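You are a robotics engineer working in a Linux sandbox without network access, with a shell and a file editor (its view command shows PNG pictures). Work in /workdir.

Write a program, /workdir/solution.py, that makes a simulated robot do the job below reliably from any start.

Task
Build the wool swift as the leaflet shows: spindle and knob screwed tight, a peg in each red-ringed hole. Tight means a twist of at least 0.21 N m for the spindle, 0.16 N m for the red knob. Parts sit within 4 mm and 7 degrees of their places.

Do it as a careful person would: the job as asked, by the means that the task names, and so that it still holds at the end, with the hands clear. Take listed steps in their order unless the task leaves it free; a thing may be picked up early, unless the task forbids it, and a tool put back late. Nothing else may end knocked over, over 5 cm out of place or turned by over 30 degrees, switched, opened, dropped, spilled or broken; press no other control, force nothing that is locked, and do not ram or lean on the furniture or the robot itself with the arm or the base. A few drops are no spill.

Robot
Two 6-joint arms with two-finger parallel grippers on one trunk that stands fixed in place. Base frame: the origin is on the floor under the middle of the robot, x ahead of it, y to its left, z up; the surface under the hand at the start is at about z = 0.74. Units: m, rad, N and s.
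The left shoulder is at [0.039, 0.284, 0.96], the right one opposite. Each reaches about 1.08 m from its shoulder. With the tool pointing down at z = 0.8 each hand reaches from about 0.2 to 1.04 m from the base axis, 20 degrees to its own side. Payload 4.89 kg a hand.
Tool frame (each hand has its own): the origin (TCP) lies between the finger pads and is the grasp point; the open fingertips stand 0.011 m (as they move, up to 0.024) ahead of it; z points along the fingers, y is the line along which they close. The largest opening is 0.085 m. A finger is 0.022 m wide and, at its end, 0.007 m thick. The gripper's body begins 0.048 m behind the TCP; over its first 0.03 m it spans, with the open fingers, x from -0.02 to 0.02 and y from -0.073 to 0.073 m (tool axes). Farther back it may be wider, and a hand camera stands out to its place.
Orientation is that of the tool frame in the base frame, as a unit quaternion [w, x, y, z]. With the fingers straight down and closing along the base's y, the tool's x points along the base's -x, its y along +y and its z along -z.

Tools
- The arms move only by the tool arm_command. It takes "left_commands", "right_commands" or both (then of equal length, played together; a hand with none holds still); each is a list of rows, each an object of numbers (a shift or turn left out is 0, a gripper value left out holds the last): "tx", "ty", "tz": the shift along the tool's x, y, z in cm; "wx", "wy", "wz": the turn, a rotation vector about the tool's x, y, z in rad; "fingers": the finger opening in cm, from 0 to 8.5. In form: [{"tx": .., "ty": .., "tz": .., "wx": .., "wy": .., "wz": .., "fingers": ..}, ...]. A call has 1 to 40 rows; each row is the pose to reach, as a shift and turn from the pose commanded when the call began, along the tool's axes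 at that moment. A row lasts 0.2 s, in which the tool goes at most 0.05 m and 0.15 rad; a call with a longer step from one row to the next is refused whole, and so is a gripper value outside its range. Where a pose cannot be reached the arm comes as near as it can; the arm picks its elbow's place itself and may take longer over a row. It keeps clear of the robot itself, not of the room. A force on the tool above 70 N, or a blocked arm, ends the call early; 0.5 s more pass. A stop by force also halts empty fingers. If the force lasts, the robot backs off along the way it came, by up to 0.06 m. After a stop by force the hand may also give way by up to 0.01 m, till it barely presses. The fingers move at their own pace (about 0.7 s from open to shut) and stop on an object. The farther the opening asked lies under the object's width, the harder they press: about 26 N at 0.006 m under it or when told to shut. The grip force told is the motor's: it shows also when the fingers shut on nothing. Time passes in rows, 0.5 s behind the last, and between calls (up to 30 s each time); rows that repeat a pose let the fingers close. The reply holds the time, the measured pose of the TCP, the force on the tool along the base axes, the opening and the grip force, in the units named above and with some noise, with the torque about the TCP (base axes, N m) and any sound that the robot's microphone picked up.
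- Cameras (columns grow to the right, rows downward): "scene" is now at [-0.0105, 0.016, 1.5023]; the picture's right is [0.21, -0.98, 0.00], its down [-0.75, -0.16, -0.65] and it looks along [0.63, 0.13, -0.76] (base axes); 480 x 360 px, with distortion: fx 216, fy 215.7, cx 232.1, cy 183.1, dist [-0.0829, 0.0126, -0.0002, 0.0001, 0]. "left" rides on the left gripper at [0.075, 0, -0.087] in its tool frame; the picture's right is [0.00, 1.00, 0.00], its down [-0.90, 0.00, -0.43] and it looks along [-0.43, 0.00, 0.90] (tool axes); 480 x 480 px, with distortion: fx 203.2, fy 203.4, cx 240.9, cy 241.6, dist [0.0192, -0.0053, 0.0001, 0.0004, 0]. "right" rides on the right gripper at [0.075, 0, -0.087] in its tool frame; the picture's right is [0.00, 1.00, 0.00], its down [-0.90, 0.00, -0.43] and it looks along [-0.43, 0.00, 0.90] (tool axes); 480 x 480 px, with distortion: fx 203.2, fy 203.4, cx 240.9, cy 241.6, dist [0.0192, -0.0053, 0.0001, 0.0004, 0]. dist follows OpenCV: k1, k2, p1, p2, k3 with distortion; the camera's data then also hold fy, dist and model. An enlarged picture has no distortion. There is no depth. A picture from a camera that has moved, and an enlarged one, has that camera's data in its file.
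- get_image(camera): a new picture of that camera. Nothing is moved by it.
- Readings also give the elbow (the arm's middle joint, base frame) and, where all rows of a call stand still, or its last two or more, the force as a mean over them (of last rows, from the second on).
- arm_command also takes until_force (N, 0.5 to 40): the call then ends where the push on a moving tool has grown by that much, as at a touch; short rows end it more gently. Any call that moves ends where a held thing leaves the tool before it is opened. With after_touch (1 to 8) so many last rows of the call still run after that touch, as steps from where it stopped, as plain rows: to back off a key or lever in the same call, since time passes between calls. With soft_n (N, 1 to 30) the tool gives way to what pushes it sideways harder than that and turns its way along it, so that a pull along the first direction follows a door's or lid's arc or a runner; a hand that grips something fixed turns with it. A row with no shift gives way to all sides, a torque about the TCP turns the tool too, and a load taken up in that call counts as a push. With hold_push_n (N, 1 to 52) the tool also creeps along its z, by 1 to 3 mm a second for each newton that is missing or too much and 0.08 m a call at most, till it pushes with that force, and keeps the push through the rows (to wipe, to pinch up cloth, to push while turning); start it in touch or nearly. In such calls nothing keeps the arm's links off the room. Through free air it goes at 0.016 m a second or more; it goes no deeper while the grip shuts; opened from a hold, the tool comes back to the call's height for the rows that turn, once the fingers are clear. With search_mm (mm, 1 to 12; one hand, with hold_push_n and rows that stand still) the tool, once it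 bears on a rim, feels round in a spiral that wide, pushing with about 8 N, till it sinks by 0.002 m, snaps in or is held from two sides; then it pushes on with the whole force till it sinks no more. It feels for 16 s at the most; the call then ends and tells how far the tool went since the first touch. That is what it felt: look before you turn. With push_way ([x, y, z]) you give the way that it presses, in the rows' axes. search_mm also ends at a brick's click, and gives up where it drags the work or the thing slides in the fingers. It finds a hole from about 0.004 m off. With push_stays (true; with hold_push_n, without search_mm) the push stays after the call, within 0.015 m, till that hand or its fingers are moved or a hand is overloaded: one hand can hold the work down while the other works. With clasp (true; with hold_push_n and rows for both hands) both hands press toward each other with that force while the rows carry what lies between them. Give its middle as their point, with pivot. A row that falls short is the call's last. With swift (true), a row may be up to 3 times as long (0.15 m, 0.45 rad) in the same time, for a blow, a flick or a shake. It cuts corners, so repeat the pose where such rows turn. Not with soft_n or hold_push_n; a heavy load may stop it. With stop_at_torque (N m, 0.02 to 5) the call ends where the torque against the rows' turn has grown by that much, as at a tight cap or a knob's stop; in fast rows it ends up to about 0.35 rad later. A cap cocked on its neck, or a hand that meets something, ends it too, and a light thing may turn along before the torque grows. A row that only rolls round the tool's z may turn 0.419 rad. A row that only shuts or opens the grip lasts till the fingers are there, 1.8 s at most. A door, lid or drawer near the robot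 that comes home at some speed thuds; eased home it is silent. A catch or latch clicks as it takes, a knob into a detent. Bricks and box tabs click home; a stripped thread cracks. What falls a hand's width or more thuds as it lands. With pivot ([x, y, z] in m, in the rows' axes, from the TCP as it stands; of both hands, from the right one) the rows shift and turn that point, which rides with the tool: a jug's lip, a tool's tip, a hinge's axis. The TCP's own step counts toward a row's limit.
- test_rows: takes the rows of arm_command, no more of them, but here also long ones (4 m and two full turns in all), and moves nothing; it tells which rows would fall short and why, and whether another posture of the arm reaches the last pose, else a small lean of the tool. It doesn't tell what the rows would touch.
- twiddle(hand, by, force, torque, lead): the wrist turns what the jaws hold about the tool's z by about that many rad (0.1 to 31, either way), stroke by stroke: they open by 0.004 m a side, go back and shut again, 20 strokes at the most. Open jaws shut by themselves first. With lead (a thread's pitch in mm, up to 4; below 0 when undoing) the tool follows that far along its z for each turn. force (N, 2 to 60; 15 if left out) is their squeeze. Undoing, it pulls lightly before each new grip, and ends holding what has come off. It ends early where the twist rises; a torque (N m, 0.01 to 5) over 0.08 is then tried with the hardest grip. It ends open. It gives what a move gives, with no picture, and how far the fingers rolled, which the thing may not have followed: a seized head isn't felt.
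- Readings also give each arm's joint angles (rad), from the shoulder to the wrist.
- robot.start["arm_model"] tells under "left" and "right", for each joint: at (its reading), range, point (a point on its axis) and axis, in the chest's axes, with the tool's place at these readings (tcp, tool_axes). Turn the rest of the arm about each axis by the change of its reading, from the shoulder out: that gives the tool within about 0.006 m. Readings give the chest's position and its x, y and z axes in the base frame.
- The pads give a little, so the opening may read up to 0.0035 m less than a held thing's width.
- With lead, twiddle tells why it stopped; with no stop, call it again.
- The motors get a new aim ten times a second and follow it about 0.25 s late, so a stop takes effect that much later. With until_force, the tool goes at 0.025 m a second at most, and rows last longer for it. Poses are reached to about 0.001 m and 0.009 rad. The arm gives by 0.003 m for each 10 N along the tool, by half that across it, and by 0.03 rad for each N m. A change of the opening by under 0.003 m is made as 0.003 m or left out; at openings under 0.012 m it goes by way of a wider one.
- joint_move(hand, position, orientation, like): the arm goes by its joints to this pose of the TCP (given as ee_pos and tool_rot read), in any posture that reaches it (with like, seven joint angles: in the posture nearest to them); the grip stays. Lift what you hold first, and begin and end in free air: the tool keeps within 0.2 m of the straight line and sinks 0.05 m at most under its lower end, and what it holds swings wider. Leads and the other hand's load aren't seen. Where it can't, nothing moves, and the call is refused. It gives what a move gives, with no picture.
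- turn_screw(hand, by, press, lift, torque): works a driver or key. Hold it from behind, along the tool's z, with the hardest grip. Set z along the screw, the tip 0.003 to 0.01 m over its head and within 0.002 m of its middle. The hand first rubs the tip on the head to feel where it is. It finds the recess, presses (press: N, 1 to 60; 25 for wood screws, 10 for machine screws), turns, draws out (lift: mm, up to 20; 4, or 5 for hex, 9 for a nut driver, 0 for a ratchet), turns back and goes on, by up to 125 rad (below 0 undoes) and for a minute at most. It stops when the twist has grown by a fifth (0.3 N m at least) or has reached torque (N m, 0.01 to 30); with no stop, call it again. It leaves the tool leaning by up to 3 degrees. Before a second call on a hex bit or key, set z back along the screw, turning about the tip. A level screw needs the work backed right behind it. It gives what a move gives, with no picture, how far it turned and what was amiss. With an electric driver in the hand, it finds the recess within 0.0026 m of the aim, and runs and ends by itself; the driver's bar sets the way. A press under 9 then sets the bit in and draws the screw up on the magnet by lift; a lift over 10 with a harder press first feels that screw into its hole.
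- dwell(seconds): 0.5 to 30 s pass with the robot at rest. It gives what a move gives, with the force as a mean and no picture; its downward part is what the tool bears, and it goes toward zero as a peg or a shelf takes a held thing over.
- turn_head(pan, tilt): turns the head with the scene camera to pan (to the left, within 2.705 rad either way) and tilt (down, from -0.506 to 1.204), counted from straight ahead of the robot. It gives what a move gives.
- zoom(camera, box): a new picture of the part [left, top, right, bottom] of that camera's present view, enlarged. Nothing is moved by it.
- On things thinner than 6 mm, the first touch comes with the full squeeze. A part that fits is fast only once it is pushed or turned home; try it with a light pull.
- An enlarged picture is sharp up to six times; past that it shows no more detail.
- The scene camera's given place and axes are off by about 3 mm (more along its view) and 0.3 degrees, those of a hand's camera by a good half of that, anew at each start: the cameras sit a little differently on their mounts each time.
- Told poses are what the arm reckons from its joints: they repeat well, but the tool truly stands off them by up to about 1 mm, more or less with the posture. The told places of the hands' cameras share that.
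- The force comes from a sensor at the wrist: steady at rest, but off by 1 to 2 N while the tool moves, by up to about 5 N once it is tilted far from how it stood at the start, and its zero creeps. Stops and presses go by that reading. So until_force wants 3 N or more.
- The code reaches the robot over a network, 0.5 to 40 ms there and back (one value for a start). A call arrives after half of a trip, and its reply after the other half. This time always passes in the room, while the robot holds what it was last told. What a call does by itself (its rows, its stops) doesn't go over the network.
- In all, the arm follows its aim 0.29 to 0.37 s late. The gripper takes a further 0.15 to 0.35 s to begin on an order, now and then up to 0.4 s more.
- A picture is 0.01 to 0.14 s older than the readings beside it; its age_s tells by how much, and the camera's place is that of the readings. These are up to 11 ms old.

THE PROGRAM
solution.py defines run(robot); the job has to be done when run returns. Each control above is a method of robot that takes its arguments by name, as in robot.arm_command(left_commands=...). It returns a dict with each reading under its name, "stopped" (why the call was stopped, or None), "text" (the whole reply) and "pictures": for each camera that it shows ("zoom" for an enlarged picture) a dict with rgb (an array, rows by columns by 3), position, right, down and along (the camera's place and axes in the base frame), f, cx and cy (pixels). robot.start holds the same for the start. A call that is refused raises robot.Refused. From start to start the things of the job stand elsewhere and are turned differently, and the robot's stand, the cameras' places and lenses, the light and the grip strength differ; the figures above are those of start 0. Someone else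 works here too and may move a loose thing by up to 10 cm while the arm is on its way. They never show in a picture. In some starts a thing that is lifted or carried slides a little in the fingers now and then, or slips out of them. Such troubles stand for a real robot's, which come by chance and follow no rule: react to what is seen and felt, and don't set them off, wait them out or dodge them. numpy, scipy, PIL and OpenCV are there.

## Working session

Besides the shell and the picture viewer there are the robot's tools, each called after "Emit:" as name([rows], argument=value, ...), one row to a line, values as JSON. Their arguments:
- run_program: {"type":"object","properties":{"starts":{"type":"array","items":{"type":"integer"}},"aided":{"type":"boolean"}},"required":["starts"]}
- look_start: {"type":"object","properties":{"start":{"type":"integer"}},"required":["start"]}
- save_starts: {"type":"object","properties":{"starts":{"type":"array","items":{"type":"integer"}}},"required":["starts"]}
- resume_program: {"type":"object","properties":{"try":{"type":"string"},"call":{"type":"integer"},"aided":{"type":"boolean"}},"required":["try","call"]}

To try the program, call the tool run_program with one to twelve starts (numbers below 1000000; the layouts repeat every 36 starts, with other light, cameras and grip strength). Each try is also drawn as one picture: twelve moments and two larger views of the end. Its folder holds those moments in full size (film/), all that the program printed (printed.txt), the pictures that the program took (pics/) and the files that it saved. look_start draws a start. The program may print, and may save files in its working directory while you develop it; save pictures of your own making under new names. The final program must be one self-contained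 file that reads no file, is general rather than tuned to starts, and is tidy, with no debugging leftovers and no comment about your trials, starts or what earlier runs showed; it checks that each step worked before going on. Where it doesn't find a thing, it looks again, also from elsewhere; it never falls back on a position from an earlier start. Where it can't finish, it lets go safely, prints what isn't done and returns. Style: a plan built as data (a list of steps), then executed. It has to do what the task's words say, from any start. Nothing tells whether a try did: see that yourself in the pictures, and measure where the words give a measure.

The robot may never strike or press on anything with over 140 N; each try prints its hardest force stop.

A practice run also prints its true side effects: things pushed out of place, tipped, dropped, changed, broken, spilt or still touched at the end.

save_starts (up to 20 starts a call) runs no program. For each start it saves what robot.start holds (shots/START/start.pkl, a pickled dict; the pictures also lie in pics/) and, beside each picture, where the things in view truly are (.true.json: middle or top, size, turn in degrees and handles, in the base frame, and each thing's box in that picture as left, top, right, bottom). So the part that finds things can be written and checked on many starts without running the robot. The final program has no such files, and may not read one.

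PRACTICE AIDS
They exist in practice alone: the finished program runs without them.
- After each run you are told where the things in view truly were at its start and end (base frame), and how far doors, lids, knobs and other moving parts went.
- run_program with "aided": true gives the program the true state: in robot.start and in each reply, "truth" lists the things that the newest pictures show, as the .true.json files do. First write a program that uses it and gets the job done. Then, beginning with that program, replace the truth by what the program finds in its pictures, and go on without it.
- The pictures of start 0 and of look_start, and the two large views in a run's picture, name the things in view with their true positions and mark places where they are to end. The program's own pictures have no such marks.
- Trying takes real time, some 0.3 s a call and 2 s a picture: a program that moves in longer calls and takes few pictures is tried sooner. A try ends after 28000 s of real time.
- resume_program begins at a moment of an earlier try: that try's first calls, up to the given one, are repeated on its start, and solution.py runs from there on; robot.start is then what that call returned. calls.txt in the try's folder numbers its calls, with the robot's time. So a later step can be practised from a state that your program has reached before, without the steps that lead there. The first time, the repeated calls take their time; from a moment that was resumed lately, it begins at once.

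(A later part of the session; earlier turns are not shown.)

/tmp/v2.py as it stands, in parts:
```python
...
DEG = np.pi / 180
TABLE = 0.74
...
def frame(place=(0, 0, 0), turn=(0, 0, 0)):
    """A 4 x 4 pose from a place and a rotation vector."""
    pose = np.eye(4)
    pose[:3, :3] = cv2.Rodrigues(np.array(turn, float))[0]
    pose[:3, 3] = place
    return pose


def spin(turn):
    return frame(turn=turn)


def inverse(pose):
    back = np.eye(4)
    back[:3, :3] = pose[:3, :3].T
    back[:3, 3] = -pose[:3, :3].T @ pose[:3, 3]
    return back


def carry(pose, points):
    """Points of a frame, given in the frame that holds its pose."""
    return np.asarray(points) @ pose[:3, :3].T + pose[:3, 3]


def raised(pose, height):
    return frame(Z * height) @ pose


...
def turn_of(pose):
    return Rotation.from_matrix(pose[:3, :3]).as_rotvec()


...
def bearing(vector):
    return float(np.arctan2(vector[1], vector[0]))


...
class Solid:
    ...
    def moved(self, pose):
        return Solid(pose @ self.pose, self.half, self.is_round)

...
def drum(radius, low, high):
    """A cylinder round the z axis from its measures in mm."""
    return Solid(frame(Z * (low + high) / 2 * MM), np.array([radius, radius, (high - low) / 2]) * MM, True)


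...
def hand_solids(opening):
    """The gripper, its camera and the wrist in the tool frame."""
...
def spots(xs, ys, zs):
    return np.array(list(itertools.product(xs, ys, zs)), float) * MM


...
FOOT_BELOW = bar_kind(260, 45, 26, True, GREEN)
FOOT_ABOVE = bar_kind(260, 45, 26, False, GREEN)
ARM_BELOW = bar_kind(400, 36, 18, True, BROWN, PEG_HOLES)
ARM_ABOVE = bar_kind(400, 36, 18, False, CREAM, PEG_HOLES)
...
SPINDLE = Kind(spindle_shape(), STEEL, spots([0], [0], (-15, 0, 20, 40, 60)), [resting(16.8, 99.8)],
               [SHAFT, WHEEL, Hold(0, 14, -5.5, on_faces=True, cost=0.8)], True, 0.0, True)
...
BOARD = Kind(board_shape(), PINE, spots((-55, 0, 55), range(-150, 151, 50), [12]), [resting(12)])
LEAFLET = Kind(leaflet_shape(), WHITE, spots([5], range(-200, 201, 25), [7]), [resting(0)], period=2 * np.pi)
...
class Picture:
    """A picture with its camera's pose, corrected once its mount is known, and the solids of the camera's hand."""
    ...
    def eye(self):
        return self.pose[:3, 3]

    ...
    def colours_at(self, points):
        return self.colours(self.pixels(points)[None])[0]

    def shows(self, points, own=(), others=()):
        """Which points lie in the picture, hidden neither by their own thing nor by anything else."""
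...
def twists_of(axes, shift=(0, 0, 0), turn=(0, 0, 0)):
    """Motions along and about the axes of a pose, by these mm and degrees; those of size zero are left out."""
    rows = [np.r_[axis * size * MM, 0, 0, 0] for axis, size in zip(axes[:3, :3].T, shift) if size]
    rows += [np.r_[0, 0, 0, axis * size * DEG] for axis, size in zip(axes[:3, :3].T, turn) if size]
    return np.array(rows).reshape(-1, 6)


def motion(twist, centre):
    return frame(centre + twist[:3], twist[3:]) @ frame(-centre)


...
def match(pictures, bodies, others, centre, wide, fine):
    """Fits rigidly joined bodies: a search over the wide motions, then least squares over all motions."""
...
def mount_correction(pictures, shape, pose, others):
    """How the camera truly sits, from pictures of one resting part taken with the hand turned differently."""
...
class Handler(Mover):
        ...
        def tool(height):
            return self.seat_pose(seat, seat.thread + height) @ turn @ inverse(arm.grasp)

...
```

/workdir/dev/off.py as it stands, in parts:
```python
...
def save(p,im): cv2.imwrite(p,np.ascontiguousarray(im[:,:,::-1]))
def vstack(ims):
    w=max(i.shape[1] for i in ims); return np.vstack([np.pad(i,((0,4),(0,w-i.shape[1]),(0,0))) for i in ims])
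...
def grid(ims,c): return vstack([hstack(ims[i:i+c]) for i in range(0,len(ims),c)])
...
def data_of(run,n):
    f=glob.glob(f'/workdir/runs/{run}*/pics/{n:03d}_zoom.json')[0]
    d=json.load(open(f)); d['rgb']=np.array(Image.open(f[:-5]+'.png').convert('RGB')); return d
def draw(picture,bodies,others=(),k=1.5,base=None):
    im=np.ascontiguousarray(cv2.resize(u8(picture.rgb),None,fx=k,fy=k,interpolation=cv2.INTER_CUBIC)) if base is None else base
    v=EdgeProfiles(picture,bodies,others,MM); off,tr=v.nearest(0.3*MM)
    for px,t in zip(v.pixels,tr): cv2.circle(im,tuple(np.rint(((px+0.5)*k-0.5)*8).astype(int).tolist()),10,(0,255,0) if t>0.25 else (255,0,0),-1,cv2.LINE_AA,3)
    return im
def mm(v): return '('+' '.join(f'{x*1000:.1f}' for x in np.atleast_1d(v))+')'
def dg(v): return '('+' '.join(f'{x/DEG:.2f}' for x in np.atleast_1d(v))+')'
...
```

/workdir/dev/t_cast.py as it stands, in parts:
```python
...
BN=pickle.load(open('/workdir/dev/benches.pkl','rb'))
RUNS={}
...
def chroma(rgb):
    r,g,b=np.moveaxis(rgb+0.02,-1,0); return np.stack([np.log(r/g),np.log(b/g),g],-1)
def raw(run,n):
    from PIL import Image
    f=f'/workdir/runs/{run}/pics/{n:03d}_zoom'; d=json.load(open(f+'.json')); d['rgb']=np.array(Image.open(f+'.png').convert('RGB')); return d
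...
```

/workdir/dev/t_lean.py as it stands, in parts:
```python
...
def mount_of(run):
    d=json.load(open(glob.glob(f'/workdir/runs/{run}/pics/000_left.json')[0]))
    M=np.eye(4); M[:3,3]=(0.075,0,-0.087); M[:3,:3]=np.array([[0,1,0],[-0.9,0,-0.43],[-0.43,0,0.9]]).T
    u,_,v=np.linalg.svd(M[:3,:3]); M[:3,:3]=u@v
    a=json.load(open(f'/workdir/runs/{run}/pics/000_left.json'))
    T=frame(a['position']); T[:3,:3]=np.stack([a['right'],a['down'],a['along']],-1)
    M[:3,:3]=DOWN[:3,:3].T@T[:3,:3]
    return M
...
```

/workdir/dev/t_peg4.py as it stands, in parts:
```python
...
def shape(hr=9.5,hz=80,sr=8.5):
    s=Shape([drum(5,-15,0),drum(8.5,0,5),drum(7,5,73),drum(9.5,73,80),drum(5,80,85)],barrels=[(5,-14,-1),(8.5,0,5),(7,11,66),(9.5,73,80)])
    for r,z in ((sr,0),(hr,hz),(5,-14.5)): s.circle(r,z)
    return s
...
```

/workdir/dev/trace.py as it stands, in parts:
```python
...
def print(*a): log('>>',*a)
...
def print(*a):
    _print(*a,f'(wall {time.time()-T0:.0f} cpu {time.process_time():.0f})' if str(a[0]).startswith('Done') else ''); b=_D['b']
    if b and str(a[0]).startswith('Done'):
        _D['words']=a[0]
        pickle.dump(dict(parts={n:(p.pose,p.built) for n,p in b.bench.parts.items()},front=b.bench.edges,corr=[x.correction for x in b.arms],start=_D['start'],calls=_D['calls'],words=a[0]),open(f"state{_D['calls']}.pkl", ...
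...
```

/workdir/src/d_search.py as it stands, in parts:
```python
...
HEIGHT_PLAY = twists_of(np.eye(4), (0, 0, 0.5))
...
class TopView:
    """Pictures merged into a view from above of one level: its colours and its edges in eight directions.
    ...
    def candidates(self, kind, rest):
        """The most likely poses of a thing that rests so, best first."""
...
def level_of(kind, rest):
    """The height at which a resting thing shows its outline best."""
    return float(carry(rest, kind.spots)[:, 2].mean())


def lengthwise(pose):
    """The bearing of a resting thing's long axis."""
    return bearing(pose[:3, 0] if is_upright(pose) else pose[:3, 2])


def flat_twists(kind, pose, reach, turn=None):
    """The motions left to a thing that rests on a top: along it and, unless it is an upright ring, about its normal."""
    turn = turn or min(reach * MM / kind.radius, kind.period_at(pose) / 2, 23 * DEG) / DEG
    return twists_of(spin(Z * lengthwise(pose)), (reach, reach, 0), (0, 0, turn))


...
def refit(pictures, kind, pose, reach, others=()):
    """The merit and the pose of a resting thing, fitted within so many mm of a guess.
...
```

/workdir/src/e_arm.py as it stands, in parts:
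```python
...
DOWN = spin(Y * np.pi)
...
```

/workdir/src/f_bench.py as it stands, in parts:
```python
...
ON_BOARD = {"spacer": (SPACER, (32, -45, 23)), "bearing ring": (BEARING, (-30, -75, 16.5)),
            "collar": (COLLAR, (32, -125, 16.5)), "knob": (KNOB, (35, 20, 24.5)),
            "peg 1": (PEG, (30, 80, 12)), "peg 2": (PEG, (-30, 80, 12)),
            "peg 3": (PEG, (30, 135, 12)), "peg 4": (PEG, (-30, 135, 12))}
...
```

View /tmp/m.png

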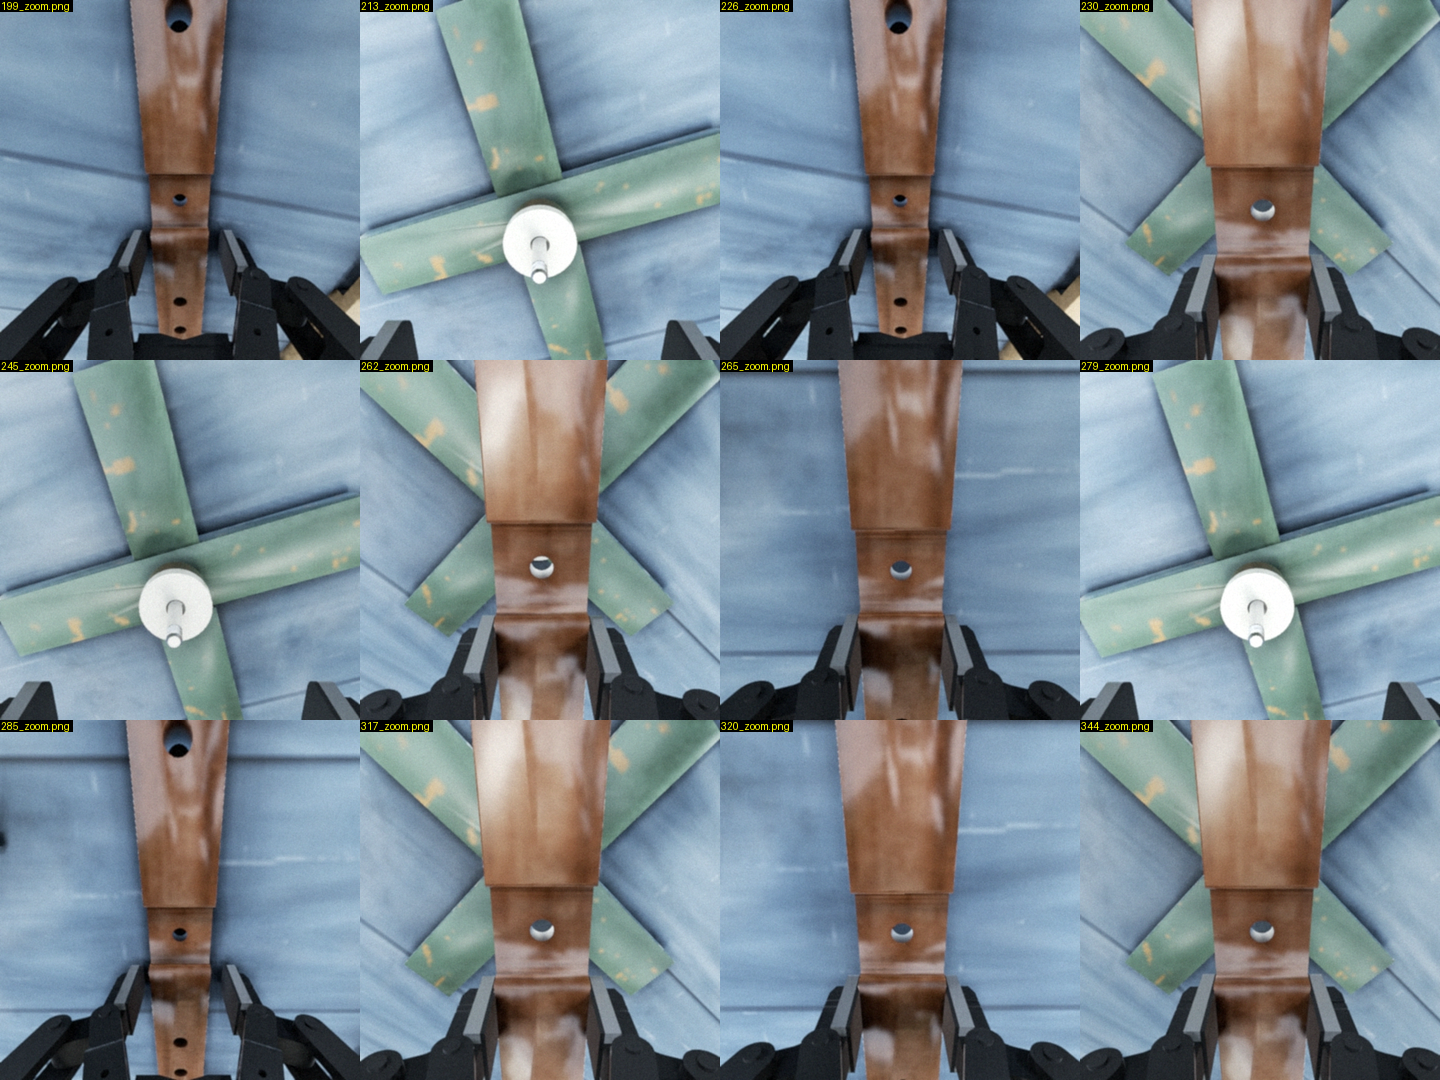

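```bash
cd /workdir && cat dev/mk.sh; cat dev/trace.py 2>/dev/null | head -120; cat dev/t_lean.py | head -20; cat runs/061_start124/pics/230_zoom.json; ls dev
```

```text
#!/bin/bash
cd /workdir; cat src/*.py dev/trace.py "$@" > solution.py; python3 -c "import ast;ast.parse(open('solution.py').read())"


# ---- development tracing
import pickle,traceback,time
np.set_printoptions(precision=4,suppress=True,linewidth=200)
LOG=open('log.txt','w'); T0=time.time(); _D={'n':0,'link':None,'calls':0,'b':None}
def log(*a):
    l=_D['link']; LOG.write(f"[{_D['calls']} {l.state['time_s'] if l else 0:.0f}s] "+' '.join(map(str,a))+'\n'); LOG.flush()
def print(*a): log('>>',*a)
def mm(v): return '('+' '.join(f'{x*1000:.1f}' for x in np.atleast_1d(v))+')'
def dg(v): return '('+' '.join(f'{x/DEG:.1f}' for x in np.atleast_1d(v))+')'
TN={'spacer':'wooden spacer','collar':'brass collar','knob':'red knob'}
def terr(part,pose=None):
    pose=part.pose if pose is None else pose
    T=[t for t in _D['link'].state.get('truth') or [] if t['name']==TN.get(part.name,part.name.split(' ')[0] if part.kind is PEG else part.name)]
    if not T or pose is None: return ''
    c=carry(pose,Z*(0.025 if part.kind is SPINDLE else 0.0345 if part.kind is PEG else 0))
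    t=min(T,key=lambda t:np.linalg.norm(c-t['centre']))
    return 'err'+mm(c-t['centre'])+(f" yaw{wrapped(bearing(pose[:3,0])-t['yaw']*DEG,np.pi)/DEG:.1f}" if not part.kind.is_round else '')+(f" tilt{t['tilt']}" if t['tilt'] else '')
def wrap(cls,name):
    def deco(f):
        g=getattr(cls,name); setattr(cls,name,lambda *a,**k:f(g,*a,**k))
    return deco
@wrap(Link,'call')
def _(g,s,control,**k):
    _D['link']=s; r=g(s,control,**k); _D['calls']+=1
    if r.get('stopped') and 'changed by as much' not in r['stopped']: log('  STOP',control,r['stopped'][:150])
    for line in r['text'].split('\n'):
        if line.strip() and 'of its own' not in line and not line.startswith(('time_s','left_','right_','chest','head pan','stopped','fingers rolled','strokes','right joints','left joints')) and line[:25] not in _D.setdefault('said',[])[-1:]: _D['said'].append(line[:25] if control in('zoom','dwell') else ''); log('  TEXT',line[:150])
    if control=='twiddle': log('  twiddle',round(k['by'],1),r['text'].split('head pan')[1][22:].replace('\n',' | ')[:200],'z',r['right_ee_pos'][2])
    return r
@wrap(Arm,'zoom')
def _(g,s,box):
    p=g(s,box); _D['n']+=1; p.n=_D['n']
    pickle.dump(dict(n=len([f for f in _D.setdefault('z',[])]),told=p.told,pose=p.pose,focal=p.focal,centre=p.centre,rgb=cv2.imencode('.png',s.link.state['pictures']['zoom']['rgb'])[1],tool=s.pose,opening=s.opening,side=s.side,grasp=s.grasp,held=s.held and s.held.name,parts={n:(q.pose,q.built) for n,q in _D['b'].bench.parts.items()},truth=s.link.state.get('truth')),open(f'p{p.n:03d}.pkl','wb')); return p
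_match=match; LAST=[]
def match(pictures,bodies,others,centre,wide,fine):
    f=_match(pictures,bodies,others,centre,wide,fine); f.dims=wide; LAST.append((f,bodies,others,centre)); return f
def overlay(picture,tag):
    if not hasattr(picture,'ov'):
        picture.ov=np.ascontiguousarray(cv2.resize((np.clip(picture.rgb,0,1)*255).astype(np.uint8),None,fx=1.5,fy=1.5,interpolation=cv2.INTER_CUBIC)[:,:,::-1]); picture.fn=f"ov{picture.n:03d}.jpg"; picture.ty=0
    f,bodies,others,centre=max(LAST,key=lambda e:e[0].support)
    v=EdgeProfiles(picture,[(s,f.motion@p) for s,p in bodies],others,MM)
    if len(v.points):
        off,tr=v.nearest(0.3*MM)
        for px,t in zip(v.pixels,tr): cv2.circle(picture.ov,tuple(np.rint(((px+0.5)*1.5-0.5)*8).astype(int).tolist()),10,(0,255,0) if t>0.25 else (0,0,255),-1,cv2.LINE_AA,3)
    picture.ty+=18; cv2.putText(picture.ov,f'{tag} {f.support:.2f}',(4,picture.ty+10),0,0.55,(255,0,255),2); cv2.imwrite(picture.fn,picture.ov,[1,85]); return picture.fn[:-4]
@wrap(Mover,'track')
def _(g,s,picture,parts,centre,*a,**k):
    LAST.clear(); r=g(s,picture,parts,centre,*a,**k); f=best_of(e[0] for e in LAST)
    log('  track',overlay(picture,parts[0].name),parts[0].name,'OK' if r else 'NO',f'{f.support:.2f}/{f.strokes}',mm(carry(f.motion,centre)-centre),dg(turn_of(f.motion)[2]),terr(parts[0]),'' if r else f'colour {colour_share([picture],parts[0].kind,f.motion@parts[0].pose,s.bench.solids(*parts)):.2f}'); return r
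@wrap(Mover,'check_grasp')
def _(g,s,arm,picture):
    LAST.clear(); before=arm.grasp
    try: g(s,arm,picture)
    finally: log('  grasp',overlay(picture,'held'),arm.held.name,*[f'{e[0].support:.2f}/{e[0].strokes}' for e in LAST],mm((arm.grasp-before)[:3,3]),dg(turn_of(arm.grasp@inverse(before))),terr(arm.held,arm.load))
@wrap(Arm,'feel')
def _(g,s,*w,**k):
    r=g(s,*w,**k); log('  feel',s.side[0],k.get('force',4),'hit' if r else 'free',mm((s.pose-w[-1])[:3,3]),'F',np.round(s.reading('contact_force')).astype(int)); return r
@wrap(Arm,'settle')
def _(g,s,goal):
    c=_D['calls']; g(s,goal); e=inverse(goal)@s.pose
    if _D['calls']-c>1: log('  settle',_D['calls']-c,mm(e[:3,3]),dg(turn_of(e)))
@wrap(Arm,'shut_on')
def _(g,s,*a):
    try: g(s,*a)
    finally: log('  shut',s.side[0],mm(s.opening),s.reading('grasp_force'))
def yaws(): return ' '.join(f"{t['name']}:{t['yaw']:.0f}/{t['centre'][2]}" for t in _D['link'].state.get('truth') or [] if t['name'] in('spindle','red knob','lower foot','dark arm'))
FELT=[]
@wrap(Arm,'moment')
def _(g,s,c):
    r=g(s,c); FELT.append(r-s.rest_moment); return r
@wrap(Handler,'tighten')
def _(g,s,*a):
    FELT.clear(); y=yaws(); r=g(s,*a); log('  tighten',r,f'zero {s.right.rest_moment:.2f}',' '.join(f'{x*100:.0f}' for x in FELT),'|',y,'->',yaws()); return r
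@wrap(Bench,'shift')
def _(g,s,part,moved):
    d=carry(moved,part.pose[:3,3])-part.pose[:3,3]
    if np.linalg.norm(d)>0.012: log('  MOVED',part.name,mm(d),dg(turn_of(moved)[2]))
    g(s,part,moved)
@wrap(Planner,'plan')
def _(g,s,part,*a):
    m=g(s,part,*a)
    if m is None: log('  plan NONE',part.name,np.round(part.pose[:3,3],3)); return m
    log('  plan',part.name,f"{m.arm.side[0]} w{m.width*1000:.0f}/{m.opening*1000:.0f} lean{angle_between(m.tool[:3,2],-Z)/DEG:.0f} yaw{bearing(-m.tool[:3,0])/DEG:.0f}",np.round(part.pose[:3,3],3),'' if m.is_last else f'VIA {np.round(m.goal[:2,3],2)}'); return m
@wrap(Planner,'dragging')
def _(g,s,part):
    r=g(s,part); log('  roll',part.name,r[0].side,f'lean{angle_between(r[1][:3,2],-Z)/DEG:.0f} tip',mm(carry(r[1],Z*tip_reach(0))-part.pose[:3,3]),'stroke',mm(r[2]),np.round(part.pose[:3,3],3),terr(part)); return r
@wrap(Bench,'spot')
def _(g,s,pictures,part,lifts=(0,),near=None):
    t=time.process_time(); r=g(s,pictures,part,lifts,near)
    if len(lifts)>1: log('  spot',part.name,f'p{pictures[0].n}-{pictures[-1].n} {time.process_time()-t:.0f}s',*[f'{np.round(p[:3,3],3)} {terr(part,p)};' for p in r[:2]],'' if r else [(t['centre'],t['tilt']) for t in _D['link'].state.get('truth') or [] if t['name'].split()[-1] in part.name])
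    return r
@wrap(Mover,'sees')
def _(g,s,arm,part,*a):
    r=g(s,arm,part,*a)
    if LAST and len(getattr(LAST[-1][0],'dims',[]))>4: log('  loose',part.name,r,f'{LAST[-1][0].support:.2f}',f'tilt {angle_between(part.pose[:3,2],Z)/DEG:.0f}',terr(part))
    return r
_mc=mount_correction
def mount_correction(*a):
    c=_mc(*a); log('  mount',mm(c[:3,3]),np.round(turn_of(c)/DEG,2)); return c
@wrap(Handler,'__init__')
def _(g,s,robot):
    R=min(RESUMES,key=lambda e:abs(e[0]-robot.start['time_s']))[1] if globals().get('RESUMES') else None
    if R:
        now=dict(robot.start); first=R['start']
        class Old: start=first
        g(s,Old); s.link.robot=robot; s.link.state.update(now); [x.lose_aim() for x in s.arms]; _D['calls']=R['calls']; s.bench.edges=R['front'] if isinstance(R['front'],tuple) else (R['front'],-0.45,0.8); _D['start']=first
        for n,(p,built) in R['parts'].items(): s.bench[n].pose,s.bench[n].built=p,built
        for n,p in R.get('lost',{}).items(): s.bench[n].lose(p)
        _D['words']=R['words']
        for x,c in zip(s.arms,R['corr']): x.correction=c
        PLAN[:]=[p for i,p in enumerate(PLAN) if (not s.bench[p.arguments[0]].built if p.in_any_order else i>[f'Done: {p.words}.' for p in PLAN].index(R['words']))]
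    else:
        g(s,robot); st={k:v for k,v in robot.start.items() if k!='truth'}
        st['pictures']={k:{**{kk:vv for kk,vv in v.items() if kk!='truth'},'rgb':np.zeros_like(v['rgb'])} for k,v in st['pictures'].items() if k!='scene'}; _D['start']=st
    _D['b']=s
    if globals().get('UNTIL'): del PLAN[[UNTIL in p.words for p in PLAN].index(True)+1:]
_print=print
def print(*a):
exec(open('/workdir/dev/off.py').read())
def mount_of(run):
    d=json.load(open(glob.glob(f'/workdir/runs/{run}/pics/000_left.json')[0]))
    M=np.eye(4); M[:3,3]=(0.075,0,-0.087); M[:3,:3]=np.array([[0,1,0],[-0.9,0,-0.43],[-0.43,0,0.9]]).T
    u,_,v=np.linalg.svd(M[:3,:3]); M[:3,:3]=u@v
    a=json.load(open(f'/workdir/runs/{run}/pics/000_left.json'))
    T=frame(a['position']); T[:3,:3]=np.stack([a['right'],a['down'],a['along']],-1)
    M[:3,:3]=DOWN[:3,:3].T@T[:3,:3]
    return M
def pic(run,n,opening):
    d=data_of(run,n); P=Picture(d,np.eye(4),[]); tool=P.told@inverse(mount_of(run))
    P.hand=[s.moved(tool) for s in hand_solids(opening)]
    return P,tool
if __name__=='__main__':
  ims=[]
  for n in (369,386,424,462,464,503):
    P,tool=pic('044_start22',n,0.0175)
    load=frame(carry(tool,Z*9*MM)-Z*76*MM)
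    pads=carry(tool,Z*15*MM)
    print(n,'tool z',tool[:3,2])
{"position": [0.5116, 0.1053, 0.9765], "right": [-0.692, 0.7219, 0.0008], "down": [0.6539, 0.6262, 0.4245], "along": [0.306, 0.2942, -0.9055], "f": 397.2, "cx": 244.0, "cy": 299.5, "age_s": 0.037}a.png
b.png
benches.pkl
c.png
corner.py
dbg.py
drop.py
e1.py
e10.py
e2.py
e3.py
e4.py
e5.py
e6.py
e7.py
e8.py
e9.py
ed.py
ends.py
fake.py
lay.py
lay2.py
lg.sh
lint.py
ls.sh
m1.py
m10.py
m11.py
m12.py
m13.py
m14.py
m15.py
m2.py
m3.py
m4.py
m5.py
m6.py
m7.py
m8.py
m9.py
mk.sh
mkstate.py
mont.py
n1.py
n10.py
n2.py
n3.py
n4.py
n5.py
n6.py
n7.py
n8.py
n9.py
o1.py
o2.py
o3.py
o4.py
o5.py
off.py
p1.py
p2.py
p3.py
p4.py
pecks.py
q1.py
q2.py
q3.py
q4.py
q5.py
q6.py
q7.py
q8.py
q9.py
r1.py
resume.sh
solution_v1.py
solution_v2.py
solution_v3.py
solution_v3a.py
solution_v4.py
start4.py
strip.py
sub.py
t_117.py
t_28.py
t_cast.py
t_d1.py
t_lean.py
t_lean2.py
t_lean3.py
t_mc.py
t_mc2.py
t_meet.py
t_peg.py
t_peg2.py
t_peg3.py
t_peg4.py
t_rank.py
t_site.py
t_site2.py
t_sp.py
t_spot.py
t_spot2.py
t_spot3.py
t_spot4.py
trace.py
vis.py
x.sh
xlib.py
```

```bash
cd /workdir && cat > dev/t_124.py <<'EOF'
exec(open('/workdir/dev/t_lean.py').read().split("if __name__")[0])
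run='061_start124'
def P_(n,op,corr):
    d=data_of(run,n); P=Picture(d,corr,[]); tool=P.told@inverse(mount_of(run)); P.hand=[s.moved(tool) for s in hand_solids(op)]; P.tool=tool; return P
for n in (37,40,42,45,47,53,56,58,61,62,213,230): print(n,P_(n,0.085,None).tool[:3,3])
P=P_(37,0.06,None); rest=raised(FOOT_BELOW.rests[0],TABLE)
c=next(TopView([P],level_of(FOOT_BELOW,rest)).candidates(FOOT_BELOW,rest)); m,foot=refit([P],FOOT_BELOW,c,6); print(m,foot[:3,3],lengthwise(foot)/DEG)
C=[mount_correction([P_(n,0.085,None) for n in ns],FOOT_BELOW.shape,foot,[]) for ns in ((40,42,45,47),(53,56,58,61))]
for c in C: print(mm(c[:3,3]),dg(turn_of(c)))
pickle.dump((foot,C),open('/tmp/124.pkl','wb'))
ims=[]
for corr in C:
    P=P_(213,0.085,corr)
    bodies=[(FOOT_BELOW.shape,foot),(FOOT_ABOVE.shape,foot@spin(Z*np.pi/2))]
    oth=[drum(21,27,58).moved(foot),drum(4,0,100).moved(foot)]
    f=match([P],bodies,oth,foot[:3,3],flat_twists(FOOT_BELOW,foot,8),HEIGHT_PLAY); F=f.motion@foot
    print('213',f.support,f.strokes,mm(F[:3,3]),lengthwise(F)/DEG)
    for n in (230,262,317,344):
        P=P_(n,0.036,corr)
        load=frame(carry(P.tool,(0.033,0,0.0159)))@frame(turn=Z*bearing(P.tool[:3,0]))
        g=match([P],[(ARM_BELOW.shape,load)],[],carry(P.tool,Z*0.015),twists_of(P.tool,(8,3,8),(0,12,0)),twists_of(P.tool,(0,0,.3),(.3,0,.3)))
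        load=g.motion@load
        oth2=[s.moved(load) for s in ARM_BELOW.shape.solids]+oth
        bodies=[(FOOT_BELOW.shape,F),(FOOT_ABOVE.shape,F@spin(Z*np.pi/2)),(SPINDLE.shape,raised(F,0.02))]
        r=[match([P],bodies,oth2,F[:3,3],flat_twists(FOOT_BELOW,F,*sp),HEIGHT_PLAY) for sp in ((4,2),(4,20),(12,12))]
        print(n,f'load {g.support:.2f}',mm((inverse(P.tool)@load)[:3,3]),*[f'{x.support:.2f}/{x.strokes} {mm(carry(x.motion,F[:3,3])-F[:3,3])}' for x in r])
        if corr is C[0]: ims.append(draw(P,[(s,r[0].motion@p) for s,p in bodies],oth2,1.4))
save('/tmp/m.png',grid(ims,2))
EOF
python3 dev/t_124.py
```

```text
37 [0.5835 0.1299 0.816 ]
40 [0.5444 0.1315 0.8376]
42 [0.5442 0.1312 0.8377]
45 [0.5443 0.1315 0.8378]
47 [0.5441 0.1318 0.8378]
53 [0.541  0.1324 0.8393]
56 [0.5443 0.1308 0.8377]
58 [0.5441 0.1308 0.8371]
61 [0.544 0.131 0.837]
62 [0.544  0.131  0.8371]
213 [0.5417 0.1304 0.9096]
230 [0.5654 0.1568 0.889 ]
0.7705194397776871 [0.5447 0.1302 0.753 ] -0.26102702570895264
(-0.1 -0.2 -0.4) (0.09 0.13 0.06)
(1.6 0.3 -2.1) (0.12 0.09 -0.01)
213 0.6057261866747423 200 (541.6 131.4 753.0) -1.0355393949741252
230 load 0.97 (32.6 0.1 15.9) 0.36/131 (-0.7 -1.4 0.7) 0.44/132 (-0.9 -1.4 0.7) 0.70/135 (-0.1 -2.6 0.4)
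262 load 0.90 (32.4 0.1 19.3) 0.53/137 (-0.5 -1.9 0.6) 0.49/137 (-0.4 -1.6 0.4) 0.75/138 (-0.4 -2.8 0.4)
317 load 1.00 (32.5 0.1 17.0) 0.79/132 (-0.3 -2.8 0.5) 0.41/133 (-0.3 -1.5 0.5) 0.77/132 (-0.2 -2.8 0.4)
344 load 1.00 (31.6 0.1 16.1) 0.68/127 (-0.3 -2.7 0.4) 0.39/128 (-0.8 -1.4 0.8) 0.70/127 (-0.3 -2.7 0.5)
213 0.6355260640159411 236 (541.9 132.7 753.8) -1.0530940629278063
230 load 0.97 (32.9 1.7 14.2) 0.42/132 (-1.6 -1.7 1.0) 0.52/130 (-0.3 -1.6 0.2) 0.69/133 (-1.6 -3.1 0.8)
262 load 0.90 (32.5 1.8 17.9) 0.48/135 (-1.8 -2.1 1.0) 0.70/138 (-1.8 -3.3 0.8) 0.69/139 (-1.7 -3.4 0.6)
317 load 1.00 (32.8 1.7 15.3) 0.75/133 (-1.7 -3.3 0.9) 0.53/132 (-0.5 -1.8 0.3) 0.74/133 (-1.7 -3.2 0.9)
344 load 0.99 (31.7 1.7 14.8) 0.74/131 (-1.7 -3.3 0.5) 0.43/129 (-0.5 -1.5 0.4) 0.78/131 (-1.7 -3.3 0.6)
```

View /tmp/m.png

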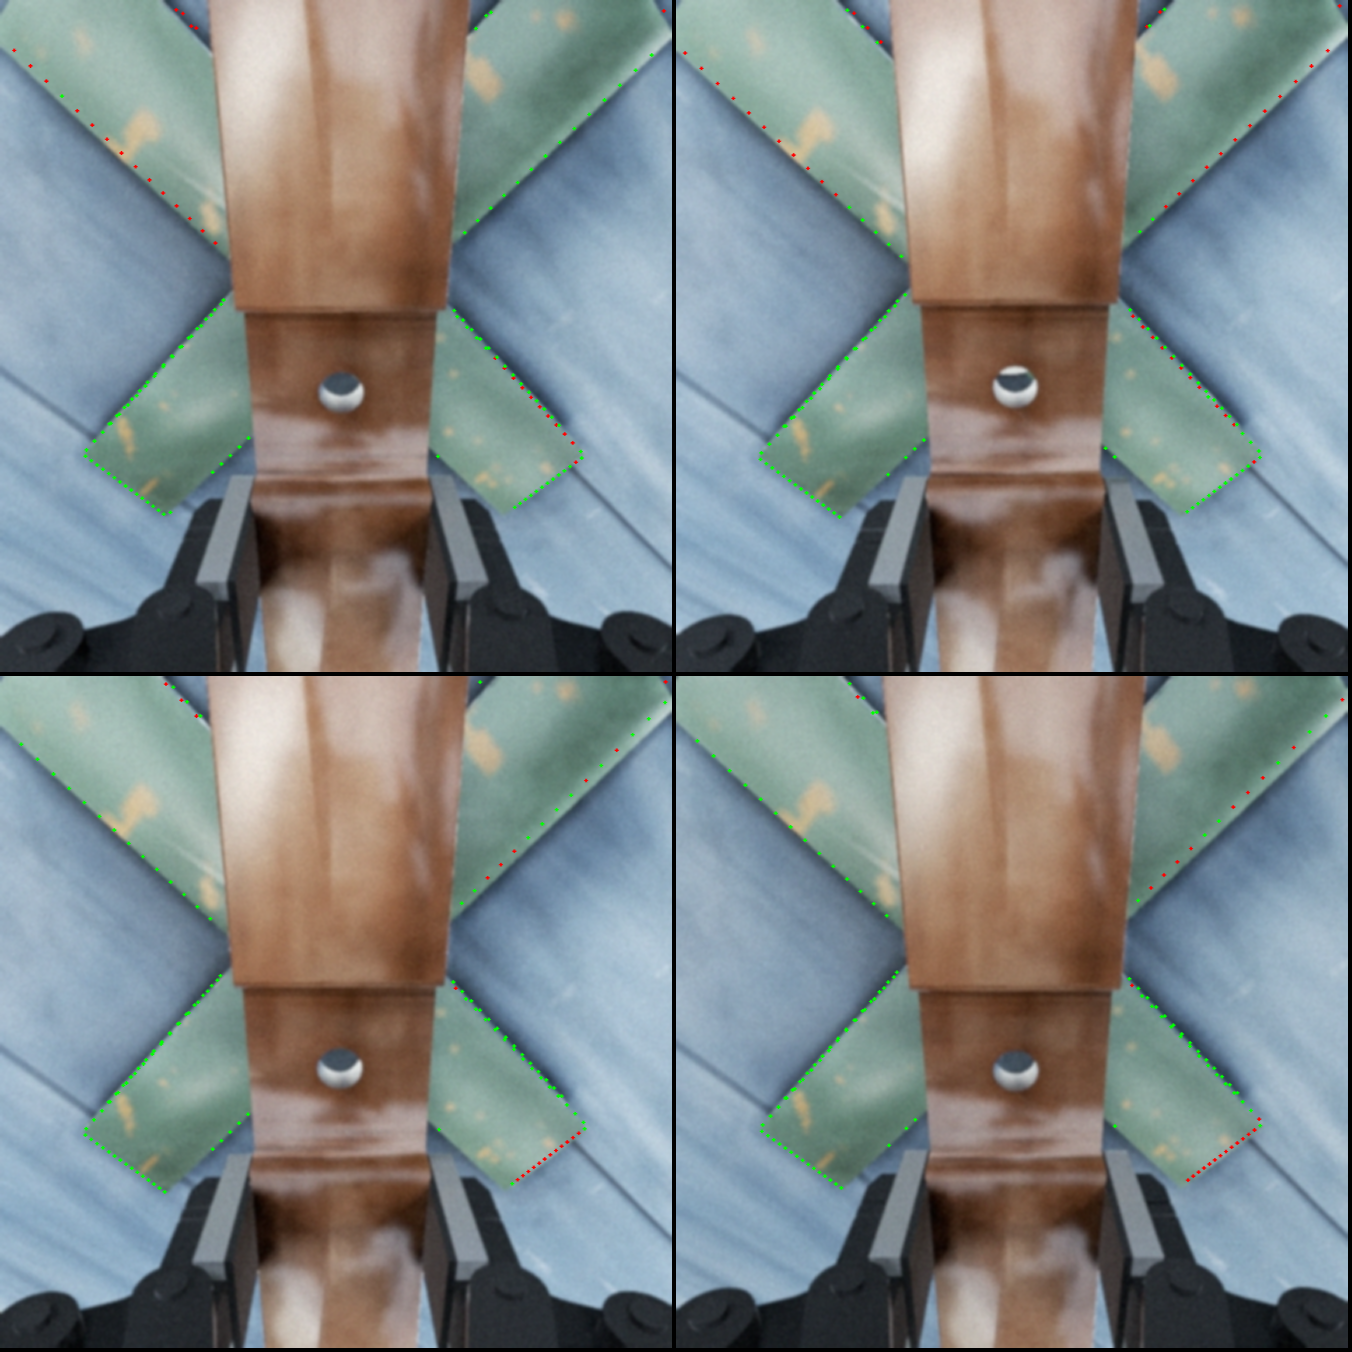

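```bash
cd /workdir && cat > dev/t_124b.py <<'EOF'
exec(open('/workdir/dev/t_124.py').read().split("for n in (37")[0])
foot,C=pickle.load(open('/tmp/124.pkl','rb'))
corr=C[0]
for n,op in ((213,0.085),(245,0.085),(279,0.085),(230,0.036),(262,0.036),(317,0.036),(344,0.036)):
    P=P_(n,op,corr)
    lo=frame((0.5416,0.1295,0.753),-Z*DEG); up=lo@spin(Z*np.pi/2)
    oth=[drum(21,27,58).moved(lo),drum(4,0,100).moved(lo)]
    if op<0.05:
        load=frame(carry(P.tool,(0.033,0,0.0159)))@frame(turn=Z*bearing(P.tool[:3,0]))
        oth+=[s.moved(load) for s in ARM_BELOW.shape.solids]
    out=[]
    for k,p,k2,p2 in ((FOOT_BELOW,lo,FOOT_ABOVE,up),(FOOT_ABOVE,up,FOOT_BELOW,lo)):
        f=match([P],[(k.shape,p)],oth+[s.moved(p2) for s in k2.shape.solids],p[:3,3],flat_twists(k,p,5,4),HEIGHT_PLAY); F=f.motion@p
        out.append(f'{f.support:.2f}/{f.strokes} {mm(F[:3,3])} {lengthwise(F)/DEG:.2f}')
    print(n,*out,sep='   ')
EOF
python3 dev/t_124b.py; grep -h "track.*lower foot" runs/05*/log.txt runs/04*/log.txt 2>/dev/null | awk '{for(i=1;i<=NF;i++) if($i ~ /^[01]\.[0-9][0-9]\//){split($i,a,"/"); print a[1]}}' | sort -n | awk '{v[NR]=$1} END{print NR, v[int(NR*.01)+1],v[int(NR*.05)+1],v[int(NR*.1)+1],v[int(NR*.25)],v[int(NR*.5)],v[int(NR*.75)]}'
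```

```text
213   0.96/80 (542.0 131.0 753.5) -1.64   1.00/122 (541.7 131.0 752.7) 89.14
245   1.00/114 (541.7 130.8 753.7) -1.62   1.00/120 (541.6 130.6 752.7) 89.15
279   0.97/114 (541.9 130.8 753.6) -1.64   1.00/121 (541.8 130.7 752.7) 89.14
230   1.00/73 (541.6 130.1 753.2) -1.74   0.91/66 (541.5 130.4 753.1) 89.23
262   0.94/68 (541.4 129.9 753.1) -1.77   0.88/65 (541.2 130.0 753.1) 89.23
317   0.90/69 (541.6 130.0 753.2) -1.77   0.90/65 (541.4 130.1 753.1) 89.28
344   0.94/69 (541.4 130.2 753.3) -1.78   0.96/65 (541.4 130.7 753.0) 89.30
129 0.59 0.65 0.70 0.77 0.87 0.97
```

```bash
cd /workdir && cat > dev/t_cast2.py <<'EOF'
exec(open('/workdir/dev/t_cast.py').read().split("if __name__")[0])
old=pickle.load(open('/tmp/cast.pkl','rb')) if glob.glob('/tmp/cast.pkl') else None
grid_=spots(range(420,950,10),range(-300,700,10),[740])
rows=[]
for s,run in sorted(RUNS.items()):
    for side,name in (('L','left'),('R','right')):
        f=f'/workdir/runs/{run}/pics/000_{name}'; d=json.load(open(f+'.json')); d['rgb']=np.array(Image.open(f+'.png').convert('RGB'))
        P=Picture(d,None,[]); tool=frame(P.told[:3,3]-carry(DOWN,(0.075,0,-0.087)))@DOWN; P.hand=[x.moved(tool) for x in hand_solids(0.085)]
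        sh=P.shows(grid_); c=np.median(chroma(P.colours_at(grid_))[sh],0)
        if (s,side) in old:
            r=old[s,side]; rows.append(np.r_[c,r['table'],sh.sum(),r.get('pale arm',[np.nan]*3),r.get('lower foot',[np.nan]*3),r.get('dark arm',[np.nan]*3)])
            if s==129: print(side,rows[-1].round(2))
A=np.array(rows); print(len(A)); print(np.percentile(A[:,:7],[0,5,50,95,100],axis=0).round(2))
print('diff sd',(A[:,:3]-A[:,3:6]).std(0),'mean',(A[:,:3]-A[:,3:6]).mean(0), 'max',np.abs(A[:,:3]-A[:,3:6]).max(0))
for nm,k in (('pale',7),('foot',10),('dark',13)):
    B=A[~np.isnan(A[:,k])]
    for src,o in (('start',0),('survey',3)):
        print(nm,src,len(B),*[f"sd {B[:,k+i].std():.3f} ->"+' '.join(f'{(B[:,k+i]-g*B[:,o+i]).std():.3f}' for g in (0.6,0.8,1.0)) for i in (0,1)])
EOF
[ -f /tmp/cast.pkl ] || python3 dev/t_cast.py; python3 dev/t_cast2.py; for d in runs/0[3-5]*_start*; do n=$(ls $d/p[0-9]*.pkl 2>/dev/null | wc -l); [ $n -gt 60 ] && echo -n "${d#runs/}:$n "; done
```

```text
L [   0.05   -0.01    0.6     0.03   -0.      0.62 4314.      0.23   -0.21    0.81   -0.01   -0.21    0.55    0.5    -0.36    0.38]
R [  -0.13    0.09    0.73   -0.13    0.1     0.69 2187.       nan     nan     nan   -0.23   -0.09    0.52     nan     nan     nan]
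146
[[  -0.17   -0.01    0.56   -0.19   -0.      0.53 1322.  ]
 [  -0.14    0.03    0.61   -0.16    0.03    0.61 1635.5 ]
 [  -0.09    0.07    0.73   -0.1     0.07    0.71 3236.  ]
 [  -0.03    0.1     0.83   -0.04    0.11    0.81 4412.  ]
 [   0.05    0.13    0.94    0.03    0.15    0.92 4683.  ]]
diff sd [0.0059 0.0048 0.041 ] mean [ 0.0099 -0.0066  0.0168] max [0.0226 0.0226 0.1361]
pale start 73 sd 0.033 ->0.022 0.023 0.026 sd 0.033 ->0.028 0.028 0.028
pale survey 73 sd 0.033 ->0.023 0.024 0.028 sd 0.033 ->0.029 0.029 0.030
foot start 131 sd 0.045 ->0.030 0.027 0.026 sd 0.046 ->0.036 0.034 0.032
foot survey 131 sd 0.045 ->0.030 0.027 0.027 sd 0.046 ->0.037 0.035 0.033
dark start 83 sd 0.069 ->0.061 0.060 0.060 sd 0.066 ->0.060 0.058 0.057
dark survey 83 sd 0.069 ->0.061 0.060 0.060 sd 0.066 ->0.060 0.059 0.058
030_start0:83 030_start2:115 030_start3:115 031_start4:85 031_start5:78 031_start6:95 031_start7:102 032_start10:81 032_start11:78 032_start12:78 032_start13:79 032_start8:86 032_start9:78 033_start14:78 033_start15:69 033_start16:105 033_start17:108 033_start18:230 033_start19:78 034_start15:356 034_start18:172 036_start15:224 036_start18:212 037_start37:275 037_start38:100 038_start11:61 039_start11:64 040_start11:66 041_start37:127 043_start43:81 043_start46:81 045_start22:84 045_start23:78 052_start33:275 055_start22:86 055_start25:97 057_start22:62 058_start22:123 
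```

```bash
cd /workdir && cat > dev/t_cast3.py <<'EOF'
exec(open('/workdir/dev/t_cast.py').read().split("if __name__")[0])
old=pickle.load(open('/tmp/cast.pkl','rb'))
out={}
for s,run in sorted(RUNS.items()):
    poses=BN[s%36][0]
    for side,ns in (('L',(4,5,7,8)),('R',(12,13,16,17))):
        P=[Picture(raw(run,n),np.eye(4),[]) for n in ns]
        for name,k in [('leaflet',LEAFLET),('spindle',SPINDLE),('pale arm',ARM_ABOVE),('parts board',BOARD)]+[(n,k) for n,(k,_) in ON_BOARD.items() if n not in('peg 2','peg 3','peg 4')]:
            if poses.get(name) is None: continue
            pts=carry(poses[name],k.spots); c=np.vstack([chroma(p.colours_at(pts))[p.shows(pts)] for p in P])
            if len(c)>=3: out.setdefault(name,[]).append(np.r_[old[s,side]['table'],np.median(c,0)])
for name,A in out.items():
    A=np.array(A); print(f'{name:13s}',len(A),'median',np.median(A[:,3:],0).round(2),*[f"slope {np.polyfit(A[:,i],A[:,3+i],1)[0]:.2f} sd {A[:,3+i].std():.3f}->{(A[:,3+i]-0.8*A[:,i]).std():.3f}" for i in (0,1)])
EOF
python3 dev/t_cast3.py
```

```text
leaflet       128 median [ 0.01 -0.03  0.83] slope 0.71 sd 0.031->0.017 slope 0.78 sd 0.027->0.019
pale arm      77 median [ 0.06 -0.13  0.88] slope 0.59 sd 0.033->0.026 slope 0.65 sd 0.036->0.033
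spindle       97 median [-0.01  0.    0.82] slope 0.65 sd 0.049->0.043 slope 0.60 sd 0.039->0.037
parts board   73 median [ 0.11 -0.23  0.82] slope 0.72 sd 0.032->0.022 slope 1.28 sd 0.062->0.054
spacer        73 median [ 0.28 -0.16  0.46] slope 0.97 sd 0.106->0.101 slope 1.27 sd 0.112->0.108
bearing ring  73 median [ 0.   -0.    0.99] slope 0.42 sd 0.019->0.017 slope 0.51 sd 0.018->0.015
collar        73 median [ 0.11 -0.5   0.78] slope 0.70 sd 0.064->0.060 slope 1.41 sd 0.159->0.156
knob          73 median [0.82 0.04 0.38] slope 0.67 sd 0.089->0.087 slope 1.43 sd 0.042->0.027
peg 1         73 median [ 0.12 -0.24  0.73] slope 0.53 sd 0.051->0.049 slope 1.00 sd 0.087->0.084
```

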